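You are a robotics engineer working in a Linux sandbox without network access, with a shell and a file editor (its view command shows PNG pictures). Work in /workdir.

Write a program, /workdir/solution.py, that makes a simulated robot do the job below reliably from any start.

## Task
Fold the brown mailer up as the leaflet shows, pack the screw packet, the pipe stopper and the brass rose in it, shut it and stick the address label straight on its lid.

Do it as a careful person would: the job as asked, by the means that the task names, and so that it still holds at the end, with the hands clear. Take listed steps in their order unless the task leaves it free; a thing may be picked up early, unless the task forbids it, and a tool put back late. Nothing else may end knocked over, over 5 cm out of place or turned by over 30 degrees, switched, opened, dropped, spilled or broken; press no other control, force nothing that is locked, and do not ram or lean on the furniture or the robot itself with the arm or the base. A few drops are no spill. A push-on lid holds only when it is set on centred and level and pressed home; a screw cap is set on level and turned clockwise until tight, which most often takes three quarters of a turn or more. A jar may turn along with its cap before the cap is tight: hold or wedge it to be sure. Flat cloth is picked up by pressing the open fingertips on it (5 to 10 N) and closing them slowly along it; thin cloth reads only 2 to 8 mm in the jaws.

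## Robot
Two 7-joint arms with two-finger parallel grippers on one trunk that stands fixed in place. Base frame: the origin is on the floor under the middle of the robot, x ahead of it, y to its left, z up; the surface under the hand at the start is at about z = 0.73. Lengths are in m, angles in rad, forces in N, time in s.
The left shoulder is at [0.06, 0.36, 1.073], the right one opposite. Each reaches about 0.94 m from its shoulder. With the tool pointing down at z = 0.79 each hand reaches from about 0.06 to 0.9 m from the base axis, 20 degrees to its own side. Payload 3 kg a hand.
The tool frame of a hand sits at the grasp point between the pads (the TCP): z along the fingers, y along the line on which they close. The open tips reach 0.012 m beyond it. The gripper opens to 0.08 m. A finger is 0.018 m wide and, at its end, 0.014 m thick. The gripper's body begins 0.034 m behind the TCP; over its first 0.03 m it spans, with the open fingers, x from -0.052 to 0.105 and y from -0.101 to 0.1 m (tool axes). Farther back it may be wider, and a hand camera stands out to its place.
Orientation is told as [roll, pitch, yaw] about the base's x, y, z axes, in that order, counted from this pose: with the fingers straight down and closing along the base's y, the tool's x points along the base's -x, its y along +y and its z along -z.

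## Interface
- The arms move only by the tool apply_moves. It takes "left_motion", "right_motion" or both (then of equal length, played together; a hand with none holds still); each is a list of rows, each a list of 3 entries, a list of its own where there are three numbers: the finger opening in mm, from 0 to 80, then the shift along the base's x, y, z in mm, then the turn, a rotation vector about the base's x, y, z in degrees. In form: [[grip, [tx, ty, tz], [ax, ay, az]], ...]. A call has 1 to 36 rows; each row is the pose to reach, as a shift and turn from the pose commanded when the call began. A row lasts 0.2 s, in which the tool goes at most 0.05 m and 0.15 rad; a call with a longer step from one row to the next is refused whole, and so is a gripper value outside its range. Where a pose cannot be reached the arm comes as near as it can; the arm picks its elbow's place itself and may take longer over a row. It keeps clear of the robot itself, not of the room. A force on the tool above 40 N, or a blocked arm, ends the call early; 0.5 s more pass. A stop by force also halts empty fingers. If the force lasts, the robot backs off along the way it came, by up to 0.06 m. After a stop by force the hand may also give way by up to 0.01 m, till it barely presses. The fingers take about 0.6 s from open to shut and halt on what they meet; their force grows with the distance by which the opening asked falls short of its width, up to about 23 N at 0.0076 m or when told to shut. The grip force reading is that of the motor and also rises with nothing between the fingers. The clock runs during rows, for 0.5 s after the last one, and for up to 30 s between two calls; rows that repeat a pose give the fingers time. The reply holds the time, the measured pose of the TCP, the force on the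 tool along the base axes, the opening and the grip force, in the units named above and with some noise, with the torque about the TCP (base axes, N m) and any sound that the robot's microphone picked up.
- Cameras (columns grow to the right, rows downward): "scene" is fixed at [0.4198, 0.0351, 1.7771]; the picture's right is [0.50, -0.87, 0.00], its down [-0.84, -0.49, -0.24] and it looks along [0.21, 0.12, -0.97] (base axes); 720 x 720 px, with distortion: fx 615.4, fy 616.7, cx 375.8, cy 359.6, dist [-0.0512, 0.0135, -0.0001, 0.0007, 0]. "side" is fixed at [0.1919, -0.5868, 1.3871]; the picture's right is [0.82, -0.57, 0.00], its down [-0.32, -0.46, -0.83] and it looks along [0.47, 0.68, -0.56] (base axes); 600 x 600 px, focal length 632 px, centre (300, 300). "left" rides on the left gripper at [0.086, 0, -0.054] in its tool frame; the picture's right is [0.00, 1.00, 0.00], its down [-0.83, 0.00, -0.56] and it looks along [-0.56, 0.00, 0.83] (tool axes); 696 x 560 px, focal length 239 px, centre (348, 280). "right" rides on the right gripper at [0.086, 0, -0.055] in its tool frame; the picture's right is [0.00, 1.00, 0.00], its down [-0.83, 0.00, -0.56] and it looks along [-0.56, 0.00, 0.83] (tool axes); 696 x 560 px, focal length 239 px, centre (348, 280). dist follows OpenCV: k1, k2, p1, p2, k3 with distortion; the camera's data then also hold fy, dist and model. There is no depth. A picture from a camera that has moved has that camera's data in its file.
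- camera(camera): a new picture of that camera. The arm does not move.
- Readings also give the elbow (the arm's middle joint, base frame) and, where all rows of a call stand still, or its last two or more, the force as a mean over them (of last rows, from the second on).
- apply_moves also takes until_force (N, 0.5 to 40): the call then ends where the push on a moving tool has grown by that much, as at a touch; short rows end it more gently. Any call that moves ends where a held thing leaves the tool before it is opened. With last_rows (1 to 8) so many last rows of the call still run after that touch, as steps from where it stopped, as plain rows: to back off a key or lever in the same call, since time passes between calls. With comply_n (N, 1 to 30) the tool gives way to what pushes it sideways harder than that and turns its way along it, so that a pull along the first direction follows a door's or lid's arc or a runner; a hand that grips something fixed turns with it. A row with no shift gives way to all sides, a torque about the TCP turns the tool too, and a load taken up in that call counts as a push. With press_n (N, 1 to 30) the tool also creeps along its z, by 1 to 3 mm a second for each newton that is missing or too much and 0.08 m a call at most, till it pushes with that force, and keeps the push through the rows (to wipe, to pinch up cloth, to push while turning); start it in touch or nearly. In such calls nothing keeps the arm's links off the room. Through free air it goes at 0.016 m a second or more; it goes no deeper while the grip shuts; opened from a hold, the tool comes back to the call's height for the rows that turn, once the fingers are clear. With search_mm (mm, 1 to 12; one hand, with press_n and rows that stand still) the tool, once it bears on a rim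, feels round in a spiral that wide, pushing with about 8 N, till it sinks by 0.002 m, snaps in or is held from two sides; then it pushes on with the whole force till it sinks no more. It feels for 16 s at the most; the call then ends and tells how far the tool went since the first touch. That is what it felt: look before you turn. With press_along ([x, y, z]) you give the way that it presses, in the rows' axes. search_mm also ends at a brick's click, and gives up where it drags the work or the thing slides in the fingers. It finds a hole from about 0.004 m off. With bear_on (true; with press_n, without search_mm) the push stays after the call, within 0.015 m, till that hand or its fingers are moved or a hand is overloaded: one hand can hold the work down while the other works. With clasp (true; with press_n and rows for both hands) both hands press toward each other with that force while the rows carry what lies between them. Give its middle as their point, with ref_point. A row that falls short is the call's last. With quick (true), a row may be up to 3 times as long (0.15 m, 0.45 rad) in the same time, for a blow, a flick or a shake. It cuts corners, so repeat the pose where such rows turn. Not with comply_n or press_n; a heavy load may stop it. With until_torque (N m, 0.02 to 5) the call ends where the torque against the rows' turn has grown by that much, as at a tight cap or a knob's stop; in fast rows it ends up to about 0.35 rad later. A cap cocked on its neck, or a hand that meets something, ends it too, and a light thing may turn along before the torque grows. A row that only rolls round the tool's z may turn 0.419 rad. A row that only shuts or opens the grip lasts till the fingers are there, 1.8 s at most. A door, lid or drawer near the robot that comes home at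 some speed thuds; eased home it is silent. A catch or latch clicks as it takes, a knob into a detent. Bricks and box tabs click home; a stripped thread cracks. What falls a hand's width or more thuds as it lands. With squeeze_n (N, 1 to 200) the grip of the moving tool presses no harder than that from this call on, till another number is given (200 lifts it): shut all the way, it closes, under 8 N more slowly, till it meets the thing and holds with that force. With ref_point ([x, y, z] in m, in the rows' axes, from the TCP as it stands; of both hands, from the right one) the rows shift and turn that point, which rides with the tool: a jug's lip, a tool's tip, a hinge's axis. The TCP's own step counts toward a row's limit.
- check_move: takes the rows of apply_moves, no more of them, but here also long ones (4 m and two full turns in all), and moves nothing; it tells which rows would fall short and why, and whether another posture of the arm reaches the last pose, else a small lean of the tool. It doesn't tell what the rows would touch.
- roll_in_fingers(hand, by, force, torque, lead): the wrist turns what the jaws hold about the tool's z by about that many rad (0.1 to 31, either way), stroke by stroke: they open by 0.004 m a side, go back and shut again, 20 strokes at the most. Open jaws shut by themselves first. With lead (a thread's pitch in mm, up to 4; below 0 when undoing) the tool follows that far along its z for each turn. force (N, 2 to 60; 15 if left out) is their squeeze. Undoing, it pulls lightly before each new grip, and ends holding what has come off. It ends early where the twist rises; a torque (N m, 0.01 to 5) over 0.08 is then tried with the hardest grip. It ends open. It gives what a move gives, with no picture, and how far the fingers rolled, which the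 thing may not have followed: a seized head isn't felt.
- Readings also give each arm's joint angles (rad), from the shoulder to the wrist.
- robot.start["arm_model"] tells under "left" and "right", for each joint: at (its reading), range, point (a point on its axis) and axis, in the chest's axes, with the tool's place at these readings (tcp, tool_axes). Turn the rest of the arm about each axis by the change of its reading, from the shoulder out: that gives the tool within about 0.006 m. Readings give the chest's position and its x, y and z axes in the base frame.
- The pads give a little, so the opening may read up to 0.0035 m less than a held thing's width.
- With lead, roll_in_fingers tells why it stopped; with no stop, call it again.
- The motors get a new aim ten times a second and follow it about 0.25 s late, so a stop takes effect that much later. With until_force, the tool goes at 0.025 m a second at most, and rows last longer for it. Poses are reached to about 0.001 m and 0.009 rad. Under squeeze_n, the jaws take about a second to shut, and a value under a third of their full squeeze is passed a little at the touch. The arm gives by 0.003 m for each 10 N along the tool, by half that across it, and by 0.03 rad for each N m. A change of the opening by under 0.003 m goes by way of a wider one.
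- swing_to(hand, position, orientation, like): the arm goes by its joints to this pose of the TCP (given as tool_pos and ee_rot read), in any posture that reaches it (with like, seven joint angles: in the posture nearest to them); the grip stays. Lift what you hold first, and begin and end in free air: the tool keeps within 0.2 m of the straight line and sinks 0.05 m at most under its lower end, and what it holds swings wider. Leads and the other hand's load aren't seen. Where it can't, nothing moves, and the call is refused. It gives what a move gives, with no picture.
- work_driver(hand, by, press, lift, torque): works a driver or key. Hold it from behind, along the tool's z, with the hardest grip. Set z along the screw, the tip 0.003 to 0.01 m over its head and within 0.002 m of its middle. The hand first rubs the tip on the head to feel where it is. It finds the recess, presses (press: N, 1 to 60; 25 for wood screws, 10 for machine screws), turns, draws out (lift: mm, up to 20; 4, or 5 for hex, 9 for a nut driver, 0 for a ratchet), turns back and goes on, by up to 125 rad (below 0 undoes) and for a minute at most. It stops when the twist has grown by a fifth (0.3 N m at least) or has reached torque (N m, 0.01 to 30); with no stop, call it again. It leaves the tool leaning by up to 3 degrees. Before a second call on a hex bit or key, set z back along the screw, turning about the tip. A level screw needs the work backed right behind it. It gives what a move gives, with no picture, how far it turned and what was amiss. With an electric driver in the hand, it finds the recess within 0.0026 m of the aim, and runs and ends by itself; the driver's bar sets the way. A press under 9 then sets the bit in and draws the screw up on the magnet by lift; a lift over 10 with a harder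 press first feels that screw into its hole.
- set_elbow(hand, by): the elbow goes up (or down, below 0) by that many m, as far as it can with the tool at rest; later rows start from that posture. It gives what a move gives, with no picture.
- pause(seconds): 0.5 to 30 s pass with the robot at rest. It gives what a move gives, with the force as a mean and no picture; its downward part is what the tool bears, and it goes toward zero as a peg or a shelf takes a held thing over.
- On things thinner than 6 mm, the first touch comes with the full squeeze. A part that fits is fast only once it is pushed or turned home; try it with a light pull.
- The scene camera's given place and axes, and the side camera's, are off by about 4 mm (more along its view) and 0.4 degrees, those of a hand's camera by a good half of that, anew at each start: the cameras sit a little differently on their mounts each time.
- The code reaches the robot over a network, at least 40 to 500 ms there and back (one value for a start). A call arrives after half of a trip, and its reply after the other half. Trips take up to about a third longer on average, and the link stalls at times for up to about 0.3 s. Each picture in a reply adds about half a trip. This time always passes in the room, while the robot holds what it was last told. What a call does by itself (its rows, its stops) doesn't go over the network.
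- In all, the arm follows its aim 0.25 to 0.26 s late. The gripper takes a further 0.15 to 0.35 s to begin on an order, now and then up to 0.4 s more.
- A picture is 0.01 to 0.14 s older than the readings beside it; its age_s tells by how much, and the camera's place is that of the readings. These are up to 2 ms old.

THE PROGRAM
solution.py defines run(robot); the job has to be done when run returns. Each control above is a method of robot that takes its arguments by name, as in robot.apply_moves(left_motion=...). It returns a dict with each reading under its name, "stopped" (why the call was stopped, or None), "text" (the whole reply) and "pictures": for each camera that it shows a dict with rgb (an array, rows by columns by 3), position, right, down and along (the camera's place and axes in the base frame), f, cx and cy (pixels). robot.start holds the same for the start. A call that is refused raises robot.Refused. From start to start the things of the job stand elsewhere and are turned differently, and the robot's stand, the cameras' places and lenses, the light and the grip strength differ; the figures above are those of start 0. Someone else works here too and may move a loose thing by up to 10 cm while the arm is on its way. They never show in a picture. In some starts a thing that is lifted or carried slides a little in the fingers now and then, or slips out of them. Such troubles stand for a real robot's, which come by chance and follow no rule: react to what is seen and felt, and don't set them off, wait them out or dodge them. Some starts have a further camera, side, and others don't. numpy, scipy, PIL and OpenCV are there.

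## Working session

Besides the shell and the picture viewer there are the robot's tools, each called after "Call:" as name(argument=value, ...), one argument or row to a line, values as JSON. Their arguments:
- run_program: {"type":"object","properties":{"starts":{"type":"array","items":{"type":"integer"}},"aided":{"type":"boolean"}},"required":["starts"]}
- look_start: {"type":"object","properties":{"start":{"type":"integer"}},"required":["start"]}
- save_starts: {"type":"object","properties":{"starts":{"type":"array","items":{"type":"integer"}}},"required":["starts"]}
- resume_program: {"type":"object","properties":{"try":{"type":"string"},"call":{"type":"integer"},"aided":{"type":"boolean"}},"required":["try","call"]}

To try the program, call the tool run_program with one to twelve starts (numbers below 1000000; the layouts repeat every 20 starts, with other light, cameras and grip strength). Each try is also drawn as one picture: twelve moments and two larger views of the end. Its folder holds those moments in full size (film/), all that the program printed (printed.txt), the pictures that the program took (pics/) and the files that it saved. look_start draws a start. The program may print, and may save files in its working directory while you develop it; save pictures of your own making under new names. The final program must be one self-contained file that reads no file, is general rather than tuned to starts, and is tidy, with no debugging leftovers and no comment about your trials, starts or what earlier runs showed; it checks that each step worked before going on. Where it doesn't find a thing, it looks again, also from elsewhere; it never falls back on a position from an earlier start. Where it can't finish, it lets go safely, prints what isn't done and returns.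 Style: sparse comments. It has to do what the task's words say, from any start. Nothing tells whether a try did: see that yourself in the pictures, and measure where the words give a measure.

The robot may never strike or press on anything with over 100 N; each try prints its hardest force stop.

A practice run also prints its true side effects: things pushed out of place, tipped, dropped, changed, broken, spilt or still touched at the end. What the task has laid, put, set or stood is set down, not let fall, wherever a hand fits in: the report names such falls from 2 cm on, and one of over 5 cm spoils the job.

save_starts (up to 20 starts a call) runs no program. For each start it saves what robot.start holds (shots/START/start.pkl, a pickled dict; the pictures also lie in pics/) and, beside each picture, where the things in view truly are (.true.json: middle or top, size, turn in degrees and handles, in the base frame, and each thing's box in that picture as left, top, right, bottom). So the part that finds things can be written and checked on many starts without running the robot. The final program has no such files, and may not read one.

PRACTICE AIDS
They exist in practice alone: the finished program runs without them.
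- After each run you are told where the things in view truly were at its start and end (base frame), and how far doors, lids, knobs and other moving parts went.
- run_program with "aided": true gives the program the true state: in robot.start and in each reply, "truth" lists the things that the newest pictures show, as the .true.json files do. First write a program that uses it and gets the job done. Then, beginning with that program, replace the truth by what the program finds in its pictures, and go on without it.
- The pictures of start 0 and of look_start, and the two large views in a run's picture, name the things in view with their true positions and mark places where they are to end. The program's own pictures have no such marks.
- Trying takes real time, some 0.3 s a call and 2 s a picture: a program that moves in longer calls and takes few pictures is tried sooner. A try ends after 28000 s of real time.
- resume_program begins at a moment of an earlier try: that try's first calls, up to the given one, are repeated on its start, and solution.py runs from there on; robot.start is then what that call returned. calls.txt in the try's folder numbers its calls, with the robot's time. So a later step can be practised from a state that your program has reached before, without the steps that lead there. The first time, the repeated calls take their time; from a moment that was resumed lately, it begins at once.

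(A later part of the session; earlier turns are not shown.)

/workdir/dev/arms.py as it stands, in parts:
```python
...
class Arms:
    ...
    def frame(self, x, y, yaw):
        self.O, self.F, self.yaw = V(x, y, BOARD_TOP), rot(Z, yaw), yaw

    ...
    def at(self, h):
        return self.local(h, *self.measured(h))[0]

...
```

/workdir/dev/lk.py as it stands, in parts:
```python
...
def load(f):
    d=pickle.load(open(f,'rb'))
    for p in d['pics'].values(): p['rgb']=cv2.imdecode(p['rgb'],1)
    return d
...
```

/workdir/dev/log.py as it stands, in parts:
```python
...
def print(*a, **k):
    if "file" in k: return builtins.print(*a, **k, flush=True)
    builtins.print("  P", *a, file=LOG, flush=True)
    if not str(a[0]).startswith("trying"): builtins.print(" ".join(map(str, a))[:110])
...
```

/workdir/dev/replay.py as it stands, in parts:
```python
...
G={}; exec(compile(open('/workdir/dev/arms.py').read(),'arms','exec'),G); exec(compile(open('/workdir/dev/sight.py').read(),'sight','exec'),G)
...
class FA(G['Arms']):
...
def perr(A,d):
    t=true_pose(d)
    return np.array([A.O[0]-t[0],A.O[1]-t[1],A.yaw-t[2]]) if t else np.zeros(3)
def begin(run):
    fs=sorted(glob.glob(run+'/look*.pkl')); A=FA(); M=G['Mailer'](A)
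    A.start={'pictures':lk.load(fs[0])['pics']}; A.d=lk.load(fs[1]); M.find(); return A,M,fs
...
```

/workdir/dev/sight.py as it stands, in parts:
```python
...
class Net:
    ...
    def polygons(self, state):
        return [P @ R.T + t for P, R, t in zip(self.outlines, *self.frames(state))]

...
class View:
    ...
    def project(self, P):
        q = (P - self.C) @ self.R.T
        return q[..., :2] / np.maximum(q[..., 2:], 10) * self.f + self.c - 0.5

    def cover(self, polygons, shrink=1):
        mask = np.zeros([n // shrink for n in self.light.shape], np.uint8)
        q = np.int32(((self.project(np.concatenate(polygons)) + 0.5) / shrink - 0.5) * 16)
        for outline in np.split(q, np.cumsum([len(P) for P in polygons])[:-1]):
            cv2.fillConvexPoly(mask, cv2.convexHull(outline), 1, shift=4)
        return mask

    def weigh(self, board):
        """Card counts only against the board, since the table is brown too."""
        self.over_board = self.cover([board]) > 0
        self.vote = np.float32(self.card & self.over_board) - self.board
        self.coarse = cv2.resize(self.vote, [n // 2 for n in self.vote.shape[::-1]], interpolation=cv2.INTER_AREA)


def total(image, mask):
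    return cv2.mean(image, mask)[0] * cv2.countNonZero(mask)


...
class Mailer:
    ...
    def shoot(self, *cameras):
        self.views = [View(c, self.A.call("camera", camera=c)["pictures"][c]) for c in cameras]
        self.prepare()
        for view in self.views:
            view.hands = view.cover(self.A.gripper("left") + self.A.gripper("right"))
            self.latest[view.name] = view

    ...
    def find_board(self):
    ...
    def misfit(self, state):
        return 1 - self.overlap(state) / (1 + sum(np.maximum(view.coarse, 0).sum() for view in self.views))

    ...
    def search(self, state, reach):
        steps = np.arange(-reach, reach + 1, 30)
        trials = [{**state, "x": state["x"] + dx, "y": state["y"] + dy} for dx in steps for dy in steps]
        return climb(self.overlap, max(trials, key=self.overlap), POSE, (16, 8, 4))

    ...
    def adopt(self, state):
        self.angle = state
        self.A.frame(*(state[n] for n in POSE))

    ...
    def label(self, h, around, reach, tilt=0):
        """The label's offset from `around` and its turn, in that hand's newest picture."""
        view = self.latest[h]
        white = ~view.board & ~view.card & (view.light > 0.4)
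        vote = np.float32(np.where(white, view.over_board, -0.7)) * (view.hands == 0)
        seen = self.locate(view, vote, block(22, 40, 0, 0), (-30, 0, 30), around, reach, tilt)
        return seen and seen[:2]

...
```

```bash
cd /workdir; cat dev/log.py; cat dev/replay.py; cat dev/lk.py; cat dev/show.py; cat dev/x_pinch.py; cat dev/sum.sh; ls runs | tail -25
```

```text
# ---- development logging
import pickle, builtins, sys as _sys
LOG = open("moves.txt", "w")
STEP, GOT, COUNT, ATTEMPTS = [""], {}, [0], 3
_ab = lambda n: "".join(w[0] for w in n.split())
def print(*a, **k):
    if "file" in k: return builtins.print(*a, **k, flush=True)
    builtins.print("  P", *a, file=LOG, flush=True)
    if not str(a[0]).startswith("trying"): builtins.print(" ".join(map(str, a))[:110])
def _wrap(owner, name):
    def deco(f):
        old = owner[name] if isinstance(owner, dict) else getattr(owner, name)
        new = lambda *a, **k: f(old, *a, **k)
        owner.__setitem__(name, new) if isinstance(owner, dict) else setattr(owner, name, new)
    return deco
@_wrap(Arms, "call")
def _(old, A, control, **k):
    r = old(A, control, **k)
    if control == "camera": GOT[k["camera"]] = r
    if control == "swing_to": print("  swing", k["hand"], file=LOG)
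    return r
def _truth(): return {t["name"]: t for r in GOT.values() for t in r.get("truth", [])}
def _dump(M, tag, turned, before, was):
    A, T, s = M.A, _truth(), ""
    pics = {c: {**p, "rgb": cv2.imencode(".png", p["rgb"])[1]} for r in GOT.values() for c, p in r["pictures"].items()}
    pickle.dump(dict(tag=tag, step=STEP[0], turned=turned, pics=pics, truth=T, before=before, after=dict(M.angle), was=was, error=M.error, board=getattr(M, "board", None),
                     hands={h: (*A.measured(h), A.width(h)) for h in HANDS}, locked=set(M.locked), packed=set(M.packed), sure={}), open(f"look{COUNT[0]:02d}.pkl", "wb"))
    for n in M.creases:
        t = T.get("brown mailer " + n, {}).get("now")
        if t is not None and "inner" in n: t = t + T["brown mailer " + n.replace("inner wall", "wall top")]["now"] if "brown mailer " + n.replace("inner wall", "wall top") in T else None
        bad = t is not None and abs(t - M.angle[n]) > 7 and t > 15 and tag == "look" and n != "tuck flap"
        if abs(M.angle[n] - before[n]) > 4.5 or n in turned or bad: s += f" {_ab(n)}{M.angle[n]:.0f}" + (f"!{t:.0f}" if bad else "")
    m = T.get("brown mailer")
    if tag == "look":
        d = np.round(np.r_[A.O[:2] - was[:2], A.yaw - was[2]]).astype(int)
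        if abs(d).max() > 3: s += f" d{d.tolist()}"
        if m and abs(A.O[:2] - np.array(m["centre"][:2]) * 1000).max() > 2.6: s += f" E{np.round(A.O[:2] - np.array(m['centre'][:2]) * 1000, 1).tolist()}"
        if M.misfit(M.angle) > 0.08: s += f" mis{M.misfit(M.angle):.2f}"
    print(f"  {tag}{COUNT[0]} {STEP[0]} t{A.last['clock']:.0f} c{A.clicks}" + s.replace(", ", ","), file=LOG)
    COUNT[0] += 1
@_wrap(Mailer, "shoot")
def _(old, M, *cams):
    GOT.clear(); old(M, *cams)
    if _sys._getframe(2).f_code.co_name != "look": _dump(M, "shoot", {}, M.angle, (*M.A.O[:2], M.A.yaw))
@_wrap(Mailer, "look")
def _(old, M, *hands, turned={}):
    before, was = dict(M.angle), (*M.A.O[:2], M.A.yaw)
    old(M, *hands, turned=turned); _dump(M, "look", turned, before, was)
@_wrap(Mailer, "find")
def _(old, M):
    GOT["start"] = M.A.robot.start; _dump(M, "start", {}, M.angle, (0, 0, 0)); old(M)
@_wrap(Mailer, "label")
def _(old, M, h, around, reach, tilt=0):
    r = old(M, h, around, reach, tilt); t = _truth().get("address label")
    if STEP[0].startswith(("stick", "seek")):
        print("  label", r and (np.round(r[0][:2], 1).tolist(), float(r[1])), t and (np.round(M.A.F.T @ (np.array(t["centre"]) * 1000 - M.A.O) - around).astype(int).tolist(), round(t["yaw"] + 90 - M.A.yaw), t["tilt"]), file=LOG)
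    return r
@_wrap(globals(), "attempt")
def _(old, A, M, act, turned):
    STEP[0] = act.__name__ if act.__name__ != "<lambda>" else " ".join(getattr(c.cell_contents, "__name__", c.cell_contents) for c in act.__closure__)
    print(STEP[0], file=LOG); old(A, M, act, turned)
@_wrap(Arms, "go")
def _(old, A, ways, *a, **k):
    f = _sys._getframe(2); where = f"{f.f_code.co_name}:{f.f_lineno}"
    if f.f_code.co_name == "bear_down": where = f"{f.f_back.f_code.co_name}:bear"
    try: old(A, ways, *a, **k)
    except Trouble as e:
        print("  !", where, str(e)[:200], [np.round(A.at(h)).astype(int).tolist() for h in ways], file=LOG); raise
    finally:
        s = f"{where} t{A.last['clock']:.0f} c{A.clicks}"
        for h in HANDS:
            s += f" |{h[0].upper() if h in ways else h[0]} {np.round(A.at(h), 1).tolist()} d{np.round(A.cmd(h) - A.at(h)).astype(int).tolist()} F{np.round(A.force(h)).astype(int).tolist()} w{A.width(h):.0f}"
            if h in ways: s += f" e{A.last[h + '_elbow'][2]:.2f} q" + ",".join(f"{x:.1f}" for x in A.last[h + "_joint angles"][3:])
        extra = [l[:220] for l in A.last["text"].split("\n") if not l.startswith(("clock", "left_", "right_", "chest", "left joints", "right joints", "stops so far"))]
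        print(s.replace(", ", ","), *extra, file=LOG)
import sys, glob, pickle, time, math, numpy as np, cv2, os
sys.path.insert(0,'/workdir/dev'); import lk
G={}; exec(compile(open('/workdir/dev/arms.py').read(),'arms','exec'),G); exec(compile(open('/workdir/dev/sight.py').read(),'sight','exec'),G)
exec(os.environ.get('SET',''),G)
G['park']=lambda A:None
class FA(G['Arms']):
    def __init__(s): s.frame(0,0,0); s.robot=s
    def call(s,control,camera): return {'pictures':s.d['pics']}
    def measured(s,h): return s.d['hands'][h][:2]
    def width(s,h): return s.d['hands'][h][2]
def true_pose(d):
    T=d['truth']; m=T.get('brown mailer')
    if not m: return None
    ax=[t['axis'] for n,t in T.items() if n.endswith(('front wall','back wall'))]
    return m['centre'][0]*1000,m['centre'][1]*1000,(math.degrees(math.atan(-ax[0][0]/ax[0][1])) if ax else m['yaw']+90)
def perr(A,d):
    t=true_pose(d)
    return np.array([A.O[0]-t[0],A.O[1]-t[1],A.yaw-t[2]]) if t else np.zeros(3)
def begin(run):
    fs=sorted(glob.glob(run+'/look*.pkl')); A=FA(); M=G['Mailer'](A)
    A.start={'pictures':lk.load(fs[0])['pics']}; A.d=lk.load(fs[1]); M.find(); return A,M,fs
def draw(M,scale=1):
    out=[]
    for v in M.views:
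        im=M.A.d['pics'][v.name]['rgb'][:,:,::-1].copy() if v.name!='scene' else np.uint8(np.clip(np.exp(v.light)*70,0,255))[...,None].repeat(3,2)
        p,q,n=M.net.rim(M.angle,v,slice(None)); hid=M.net.hidden(M.angle,v.C,p)
        im=cv2.resize(im,None,fx=scale,fy=scale)
        for a in q[~hid]: cv2.circle(im,tuple(np.int32(np.clip((a+.5)*scale,-99,9999)).tolist()),1,(0,0,255),-1)
        out.append(im)
    return out
if __name__=='__main__':
    E=[]
    for run in sys.argv[1:]:
        t=time.time(); A,M,fs=begin(run); E.append(perr(A,A.d))
        print(run[5:],np.round(E[-1],2),f'mis{M.misfit(M.angle):.2f}',np.round(M.middle-A.O)[:2],*[np.round(e,1) for e in M.error.values()][:1],f'{time.time()-t:.1f}s')
    print(np.mean(E,0),np.std(E,0))
import pickle,cv2,numpy as np,sys
def load(f):
    d=pickle.load(open(f,'rb'))
    for p in d['pics'].values(): p['rgb']=cv2.imdecode(p['rgb'],1)
    return d
if __name__=='__main__':
    ims=[]
    for f in sys.argv[2:]:
        d=load(f); r=[cv2.resize(p['rgb'][:,:,::-1],(int(560*p['rgb'].shape[1]/p['rgb'].shape[0]),560)) for p in d['pics'].values()]
        ims.append(np.hstack(r))
    w=max(i.shape[1] for i in ims)
    cv2.imwrite(sys.argv[1],np.vstack([np.pad(i,((0,0),(0,w-i.shape[1]),(0,0))) for i in ims]))
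import sys; sys.path.insert(0,'/workdir/dev')
from track import *
rows=[]
for a in sys.argv[1:]:
    run,i=a.split(':'); A,M,fs=begin('runs/'+run); i=int(i); d=A.d=lk.load(fs[i])
    M.angle.update({n:v for n,v in d['before'].items() if n in M.angle}); A.frame(*d['was']); M.locked=d['locked']
    if 'shut' in d['step'] or 'fold_w' in d['step']: M.angle['tuck flap']=35
    M.look(*[c for c in d['pics'] if c!='scene'],turned=expect(d)); print({ab(n):round(v) for n,v in M.angle.items()},np.round(perr(A,d),1))
    r=[]
    for v,im in zip(M.views,draw(M,3)):
        x,y=np.int32(v.project(A.O+[0,0,40])*3); im=np.pad(im,((400,400),(400,400),(0,0))); r.append(im[y+100:y+700,x+100:x+700])
    rows.append(np.hstack(r+[r[0]*0]*(3-len(r))))
cv2.imwrite('dev/a.png',np.vstack(rows))

VAR = {(585,-14):(35,8),(388,-40):(45,15),(538,-140):(35,15),(435,-121):(45,15),(538,-40):(35,22),(491,-40):(45,8),(488,60):(45,22),(438,-40):(45,22),(488,10):(35,15),(443,-21):(45,8),(388,10):(45,22),(588,-90):(45,15)}
def run(robot):
    global LEAN, LIFT
    A = Arms(robot); M = Mailer(A); M.find(); STEP[0] = "stick"
    LEAN, LIFT = VAR[min(VAR, key=lambda k: np.hypot(*(A.O[:2] - k)))]
    found = seek_label(A, M)
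    h = "right" if A.stretch("right", found[0]) > 410 else "left"
    k, s = OTHER[h], -SIDE[h]
    if A.O[0] < 450: A.shift(X * (450 - A.O[0])); found = found[0] - X * (450 - 388 if h == "left" else 0), found[1]; found = (A.F.T @ (M.label_at - A.O), found[1])
    if h == "left":
        A.go({k: [V(60, -260, 190), V(130, -510, 200)]})
    try:
        take_label(A, M, h, found)
        grip, R = LABEL_PLACE - Y * 6 * s, mat(out(h, 0, -45))
        over = grip + V(-3, 0, 40)
        A.go({h: [(over + Z * 25, out(h, 0, -45)), over]}, step=20)
        A.go({k: [(V(60, 190 * s, 215), None, 80), (V(105, 35 * s, 215), ori(-155 * s))]}, hold=1)
        M.shoot(h, k)
        around = A.at(h) + R[:, 2] * 13 + Y * 6 * s
        seen = M.label(k, around, 35, 45); t = _truth()["address label"]
        print(h[0], LEAN, LIFT, "w%.0f" % A.width(h), seen and (np.round(seen[0][:2], 1).tolist(), float(seen[1])), "T", np.round(A.F.T @ (np.array(t["centre"]) * 1000 - A.O) - around).tolist(), round(t["yaw"] + 90 - A.yaw), t["tilt"], round(1000 * np.diff(t.get("foot_top_z", [0, 0]))[0]))
    except Trouble as e:
        print(LEAN, LIFT, e)
#!/bin/bash
# sum.sh RUN [from-pattern]: one line of looks and troubles per start
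cd /workdir; for d in runs/$1_start*; do echo "== ${d##*t}: $(grep '^  ' $d/moves.txt | sed -n "/${2:-.}/,\$p" | grep -v 'swing\|start0\|crease_front\|look1 \|P trying again: stopped\|P trying again: a pose' | sed 's/^  \(look\|shoot\)[0-9]* //; s/ t[0-9]* c/ c/; s/ c0//; s/lock_side /S/; s/fold_ears /E/; s/fold_wing /G/; s/raise_walls/W/; s/left/l/; s/right/r/; s/: the force on the tool passed its limit at//; s/(the readings.*measured one//; s/stopped in row/row/; s/ y-\?[01]$//; s/ d\[-\?[0-2],-\?[0-2]\]//' | cut -c1-100 | head -${3:-30} | tr '\n' '|')"; done
081_start55
081_start57
081_start59
082_start61
082_start62
082_start63
082_start68
082_start71
082_start73
082_start74
082_start75
082_start77
082_start79
083_start80
083_start81
083_start82
083_start83
083_start84
083_start85
083_start86
083_start88
083_start90
083_start91
083_start95
083_start99
```

```bash
cd /workdir; export OMP_NUM_THREADS=1; ls runs/083_start86; cat dev/track.py; cat > dev/t_mis.py <<'E'
import sys; sys.path.insert(0,'/workdir/dev')
from replay import *
for run in sys.argv[1:]:
    fs=sorted(glob.glob(run+'/look*.pkl')); A=FA(); M=G['Mailer'](A)
    A.start={'pictures':lk.load(fs[0])['pics']}; A.d=lk.load(fs[1])
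    first=M.views=[G['View'](c,A.start['pictures'][c]) for c in G['CAMERAS']]
    M.find_board(); M.shoot(*G['CAMERAS']); M.views+=first; M.find_board()
    M.adopt(M.search({**M.angle,'x':M.middle[0],'y':M.middle[1]},210))
    print(run[5:],'%.3f'%M.misfit(M.angle),np.round(perr(A,A.d),1),[ '%.2f'%(1-G['total'](v.coarse,v.cover(M.net.polygons(M.angle),2))/(1+np.maximum(v.coarse,0).sum())) for v in M.views], np.round(np.linalg.norm(np.diff(M.board,axis=0),axis=1))[:2])
E
python3 dev/t_mis.py runs/083_start* runs/082_start*
```

```text
calls.txt
film
film.png
look00.pkl
look01.pkl
look02.pkl
look03.pkl
look04.pkl
moves.txt
pics
printed.txt
solution.py
import sys; sys.path.insert(0,'/workdir/dev')
from replay import *
def expect(d):
    t=d['turned']; r={}
    for n in t:
        r[n]={'front wall':35 if len(t)==1 else 86,'tuck flap':55 if len(t)==1 else 88 if 'lid' in t else 35,'lid':91}.get(n,(72 if len(t)==1 else 180) if 'inner' in n else 88)
    return r
ab=lambda n:''.join(w[0] for w in n.split())
def track(run,upto=99,verbose=True):
    A,M,fs=begin(run); out=[]; E=[]; IE=[np.zeros(3)]
    for i,f in enumerate(fs[2:upto+1],2):
        d=A.d=lk.load(f); cams=[c for c in d['pics'] if c!='scene']
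        t=time.time(); s=''
        if d['tag']=='shoot': M.shoot(*cams)
        elif os.environ.get('FAST') and not d['step'].startswith(('shut','stick')):
            M.shoot(*cams); M.adopt({**M.angle,**{n:v for n,v in d['after'].items() if n in M.angle},**dict(zip(G['POSE'],true_pose(d) or d['was']))})
        else: M.look(*cams,turned=expect(d))
        loc=lambda t:A.F.T@(np.array(t['centre'])*1000-A.O)
        if 'left' in cams and (len(cams)==1 or i==3):
            I=M.items()
            for n in G['SHAPES']:
                tr=d['truth'].get(n); tr=tr if tr and abs(loc(tr)[1])>90 else None; w=d['step'].startswith('pack') and (d['tag']=='look' or n in d['step'])
                if n in I and not tr: s+=f" FALSE {ab(n)}{np.round(I[n][0][:2])}"
                elif n in I:
                    e=np.r_[(I[n][0]-loc(tr))[:2],0 if I[n][1] is None else (I[n][1]+A.yaw-tr['yaw']+90)%180-90]
                    if w: IE.append(e)
                    if abs(e).max()>(2.6 if w else 20): s+=f" {ab(n)}{np.round(e).astype(int).tolist()}"
                elif tr and w: s+=f" MISS {ab(n)}@{np.round(M.views[0].project(np.array(tr['centre'])*1000))}"
        if 'right' in cams and (d['step'].startswith(('stick','shut')) or i==3):
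            tr=d['truth'].get('address label')
            for z in (75,61):
                ar=np.array([50,-340 if z==75 else -22,z]); L=M.label('right',ar,190 if z==75 else 60); there=tr and abs(loc(tr)[2]-z)<5
                if L and there: s+=f" L{z}{np.round(np.r_[(L[0]+ar-loc(tr))[:2],L[1]+A.yaw-tr['yaw']-90],1).tolist()}"
                elif L and not (tr and tr['tilt']<10): s+=f" L{z}FALSE{np.round(L[0])}"
                elif there: s+=f" L{z}MISS"
        if d['tag']=='shoot':
            if s: out.append(f"{i}sh{s}")
            continue
        e=perr(A,d); E.append(e)
        for h in ('left','right'):
            M.heard[h]=3
            if d['after'][h+' outer wall']>82: M.side_holds(h)
        for n,k in d['sure'].items():
            if k!='?' and n in M.angle and 'tuck' not in n and not ('ear' in n and d['after'][n]<0) and abs(M.angle[n]-d['after'][n])>float(os.environ.get('TOL',5))-3*(n=='lid'): s+=f" {ab(n)}{M.angle[n]:.0f}{k}{d['after'][n]:.0f}"
            if k=='?' and os.environ.get('Q'): s+=f" {ab(n)}{M.angle[n]:.0f}?"
        mis=M.misfit(M.angle)
        if abs(e[:2]).max()>1.9 or abs(e[2])>1.1: s+=' e'+str(np.round(e,1).tolist())
        if s or mis>.06: out.append(f"{i}{d['step'][:6]} m{mis:.2f}{s}")
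    if verbose: print(run[5:],np.round(np.sqrt(np.mean(np.square(E),0)),1),np.round(np.sqrt(np.mean(np.square(IE),0)),1),' | '.join(out).replace(', ',','),flush=True)
    return A,M
if __name__=='__main__':
    from multiprocessing import Pool
    cv2.setNumThreads(1)
    def one(r): track(r)
    with Pool(2) as p: p.map(one,sys.argv[1:],1)
083_start80 0.078 [ 1.5 -4.7  0. ] ['0.05', '0.11', '0.05', '0.04', '0.14', '0.05'] [401. 855.]
083_start81 0.048 [-2.  1.  0.] ['0.02', '0.02', '0.10', '0.07', '0.01', '0.12'] [402. 860.]
083_start82 0.082 [ 1. -1.  0.] ['0.05', '0.07', '0.04', '0.06', '0.16', '0.06'] [404. 868.]
083_start83 0.019 [0.6 0.7 0. ] ['0.03', '0.01', '0.01', '0.01', '0.03', '0.01'] [860. 398.]
083_start84 0.072 [ 0. -1.  0.] ['0.09', '0.05', '0.08', '0.02', '0.08', '0.11'] [402. 868.]
083_start85 0.041 [-3. -2.  0.] ['0.03', '0.05', '0.08', '0.01', '0.02', '0.09'] [850. 398.]
083_start86 0.104 [-1. -1.  0.] ['0.10', '0.03', '0.21', '0.04', '0.03', '0.23'] [408. 864.]
083_start88 0.048 [ 2. -1.  0.] ['0.03', '0.02', '0.06', '0.02', '0.09', '0.06'] [406. 860.]
083_start90 0.023 [-2. -2.  0.] ['0.05', '0.03', '0.02', '0.02', '0.01', '0.02'] [394. 854.]
083_start91 0.047 [1. 0. 0.] ['0.08', '0.08', '0.04', '0.02', '0.03', '0.04'] [398. 868.]
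083_start95 0.024 [ 0. -1.  0.] ['0.01', '0.01', '0.02', '0.03', '0.03', '0.04'] [394. 856.]
083_start99 0.056 [ 0. -3.  0.] ['0.01', '0.04', '0.06', '0.05', '0.12', '0.08'] [398. 856.]
082_start61 0.023 [ 0. -3.  0.] ['0.01', '0.02', '0.03', '0.02', '0.02', '0.03'] [398. 856.]
082_start62 0.065 [2. 3. 0.] ['0.03', '0.02', '0.07', '0.05', '0.11', '0.08'] [860. 398.]
082_start63 0.045 [2. 1. 0.] ['0.07', '0.05', '0.06', '0.02', '0.03', '0.08'] [852. 400.]
082_start68 0.040 [ 0.3 -0.3  0. ] ['0.04', '0.05', '0.04', '0.01', '0.06', '0.04'] [856. 400.]
082_start71 0.054 [1. 1. 0.] ['0.12', '0.04', '0.03', '0.08', '0.02', '0.04'] [398. 866.]
082_start73 0.040 [ 1.2 -1.   0. ] ['0.05', '0.06', '0.01', '0.05', '0.05', '0.02'] [395. 855.]
082_start74 0.061 [-3.  3.  0.] ['0.06', '0.06', '0.04', '0.08', '0.11', '0.04'] [400. 868.]
082_start75 0.042 [-2. -2.  0.] ['0.01', '0.01', '0.08', '0.03', '0.04', '0.09'] [402. 866.]
082_start77 0.064 [ 1.3 -2.   0. ] ['0.04', '0.03', '0.10', '0.04', '0.06', '0.12'] [873. 403.]
082_start79 0.065 [ 3.8 -0.9  0. ] ['0.06', '0.02', '0.09', '0.02', '0.12', '0.11'] [405. 877.]
```

```bash
cd /workdir; export OMP_NUM_THREADS=1; python3 - <<'E'
s=open('dev/sight.py').read()
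old=s[s.index('    def weigh(self, board):'):s.index('def total(')]
new='''    def weigh(self, board):
        """Card counts only against the board, since the table is brown too."""
        self.over_board = self.cover([board]) > 0
        self.vote = np.float32(self.card & self.over_board) - self.board
        inner = np.float32(self.card & self.cover([0.94 * board + 0.06 * board.mean(0)])) - self.board
        self.coarse = cv2.resize(inner, [n // 2 for n in inner.shape[::-1]], interpolation=cv2.INTER_AREA)


'''
s=s.replace(old,new); open('dev/sight.py','w').write(s)
E
python3 dev/t_mis.py runs/083_start8[0246] runs/082_start7[1479]; python3 dev/replay.py runs/083_start* 
```

```text
083_start80 0.038 [ 1.5 -4.7  0. ] ['0.05', '0.08', '0.02', '0.01', '0.05', '0.02'] [401. 855.]
083_start82 0.034 [ 1. -1.  0.] ['0.05', '0.05', '0.02', '0.02', '0.04', '0.02'] [404. 868.]
083_start84 0.036 [ 0. -1.  0.] ['0.09', '0.02', '0.04', '0.01', '0.02', '0.05'] [402. 868.]
083_start86 0.053 [ 1. -1.  0.] ['0.05', '0.03', '0.09', '0.03', '0.03', '0.10'] [408. 864.]
082_start71 0.028 [1. 1. 0.] ['0.06', '0.03', '0.02', '0.02', '0.02', '0.02'] [398. 866.]
082_start74 0.039 [-3.  3.  0.] ['0.05', '0.03', '0.03', '0.04', '0.05', '0.03'] [400. 868.]
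082_start77 0.037 [ 1.3 -2.   0. ] ['0.03', '0.02', '0.06', '0.01', '0.04', '0.06'] [873. 403.]
082_start79 0.032 [ 3.8 -0.9  0. ] ['0.05', '0.02', '0.02', '0.02', '0.05', '0.03'] [405. 877.]
083_start80 [-0.48 -0.09 -0.17] mis0.01 [74.  0.] [ 1.9 -3.2  1.4  0.  -0.1  0. ] 4.2s
083_start81 [ 0.27  0.12 -0.03] mis0.01 [74. -0.] [ 2.9 -1.7  3.2 -0.   0.   0.1] 4.0s
083_start82 [ 0.49  0.75 -0.02] mis0.01 [75.  0.] [-0.3 -3.4  5.5 -0.  -0.1  0.1] 5.6s
083_start83 [-0.64  0.12 -0.  ] mis0.01 [74. -0.] [ 1.2 -1.4 -1.7 -0.   0.1 -0.1] 3.9s
083_start84 [-1.01 -0.35 -0.04] mis0.02 [73.  0.] [-1.7 -2.3  4.  -0.1 -0.   0.1] 4.3s
083_start85 [0.45 0.16 0.01] mis0.01 [75. -0.] [ 1.6 -0.2  1.8  0.  -0.3  0.2] 4.2s
083_start86 [-1.31  0.12 -0.11] mis0.01 [74. -0.] [ 0.7  0.7  3.7  0.  -0.1 -0. ] 3.9s
083_start88 [-0.12  0.54 -0.07] mis0.01 [73.  0.] [-0.5 -3.2  4.8  0.1  0.  -0. ] 5.3s
083_start90 [ 0.11 -0.31  0.02] mis0.01 [74.  0.] [ 0.2 -0.5  1.2  0.  -0.   0.1] 4.2s
083_start91 [ 0.47  0.24 -0.38] mis0.01 [ 69. -65.] [-1.1 -2.1  3.8  0.1  0.  -0.1] 4.1s
083_start95 [ 0.23  0.22 -0.08] mis0.01 [74.  0.] [ 0.1 -2.7  2.4  0.3 -0.3  0.1] 4.0s
083_start99 [ 0.68 -0.64  0.01] mis0.01 [73.  1.] [ 2.  -0.7  0.8 -0.1 -0.1  0.1] 4.0s
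[-0.07202805  0.07406548 -0.07232756] [0.61933094 0.36605357 0.10623482]
```

```bash
cd /workdir; export OMP_NUM_THREADS=1; cat runs/083_start*/printed.txt | grep -v '^$' | head -40; cat > dev/t_lab.py <<'E'
import sys; sys.path.insert(0,'/workdir/dev')
from replay import *
V,Y,mat,out=G['V'],G['Y'],G['mat'],G['out']
ims=[]
for run in sys.argv[1:]:
    A,M,fs=begin(run); d=A.d=lk.load(fs[-1]); A.frame(*d['was'])
    cams=list(d['pics'])
    if len(cams)<2: continue
    h,k=cams; s=-G['SIDE'][h]; M.shoot(h,k)
    R=mat(out(h,0,-45)); around=A.at(h)+R[:,2]*13+Y*6*s
    t=d['truth']['address label']
    r=M.label(k,around,35,45)
    print(run[5:],h,r and (np.round(r[0][:2],1),r[1]),np.round(G['rot'](Y,45).T@(A.F.T@(np.array(t['centre'])*1000-A.O)-around)),round(t['yaw']+90-A.yaw),t['tilt'])
    v=M.latest[k]; x,y=np.int32(v.project(A.O+A.F@around)); c=lambda im:cv2.resize(im[y-60:y+60,x-80:x+80],None,fx=2,fy=2,interpolation=0)
    neutral=~v.board&~v.card
    cl=np.dstack([neutral*255,(neutral&(v.light>-.1))*255,v.hands*255]).astype(np.uint8)
    ims.append(np.vstack([c(d['pics'][k]['rgb'][:,:,::-1]),c(cl)]))
n=len(ims)//2
cv2.imwrite('dev/a.png',np.vstack([np.hstack(ims[:n]),np.hstack(ims[n:2*n])]))
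E
python3 dev/t_lab.py runs/083_start8[0-58] runs/083_start9*
```

```text
r 35 8 w0 ([-1.5, -0.5], 0.5) T [0.0, 1.0, 4.0] 0 27 24
l 45 15 w0 ([6.0, -1.5], -2.25) T [5.0, -1.0, 1.0] -1 25 24
r 35 15 w1 None T [-2.0, 1.0, 1.0] 0 46 33
r 45 15 w0 None T [4.0, -0.0, -0.0] 1 25 27
r 35 22 w0 ([1.0, 2.0], 0.5) T [1.0, 1.0, -2.0] 0 46 33
r 45 8 w1 None T [-1.0, 1.0, 1.0] 0 46 33
Traceback (most recent call last):
  File "solution.py", line 1359, in run
    A = Arms(robot); M = Mailer(A); M.find(); STEP[0] = "stick"
                                    ~~~~~~^^
  File "solution.py", line 1292, in <lambda>
    new = lambda *a, **k: f(old, *a, **k)
                          ~^^^^^^^^^^^^^^
  File "solution.py", line 1330, in _
    GOT["start"] = M.A.robot.start; _dump(M, "start", {}, M.angle, (0, 0, 0)); old(M)
                                                                               ~~~^^^
  File "solution.py", line 541, in find
    raise Trouble("the flat mailer is not to be seen")
<run_path>.Trouble: the flat mailer is not to be seen
r 45 22 w0 None T [37.0, -278.0, -17.0] 0 0 1
r 35 15 w1 ([2.0, -1.0], -4.5) T [0.0, -1.0, -2.0] -4 47 37
r 45 8 w0 None T [-2.0, 1.0, 0.0] 0 46 33
l 45 22 w0 None T [2.0, 3.0, -2.0] 9 46 44
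r 45 15 w0 ([5.5, 0.0], -0.5) T [4.0, 1.0, -3.0] 0 42 32
083_start80 right (array([-1.5, -0.5]), 0.5) [-3.  1.  3.] 0 27
083_start81 left (array([ 6. , -1.5]), -2.25) [ 2. -1.  4.] -1 25
083_start82 right None [-2.  1. -1.] 0 46
083_start83 right None [ 3. -0.  2.] 1 25
083_start84 right (array([1., 2.]), 0.5) [ 2.  1. -0.] 0 46
083_start85 right None [-1.  1. -0.] 0 46
083_start88 right None [  38. -278.   14.] 0 0
083_start90 right (array([ 2., -1.]), -4.5) [ 2. -1. -1.] -4 47
083_start91 right None [-1.  1. -1.] 0 46
083_start95 left None [ 3.  3. -1.] 9 46
083_start99 right (array([5.5, 0. ]), -0.5) [5. 1. 1.] 0 42
```

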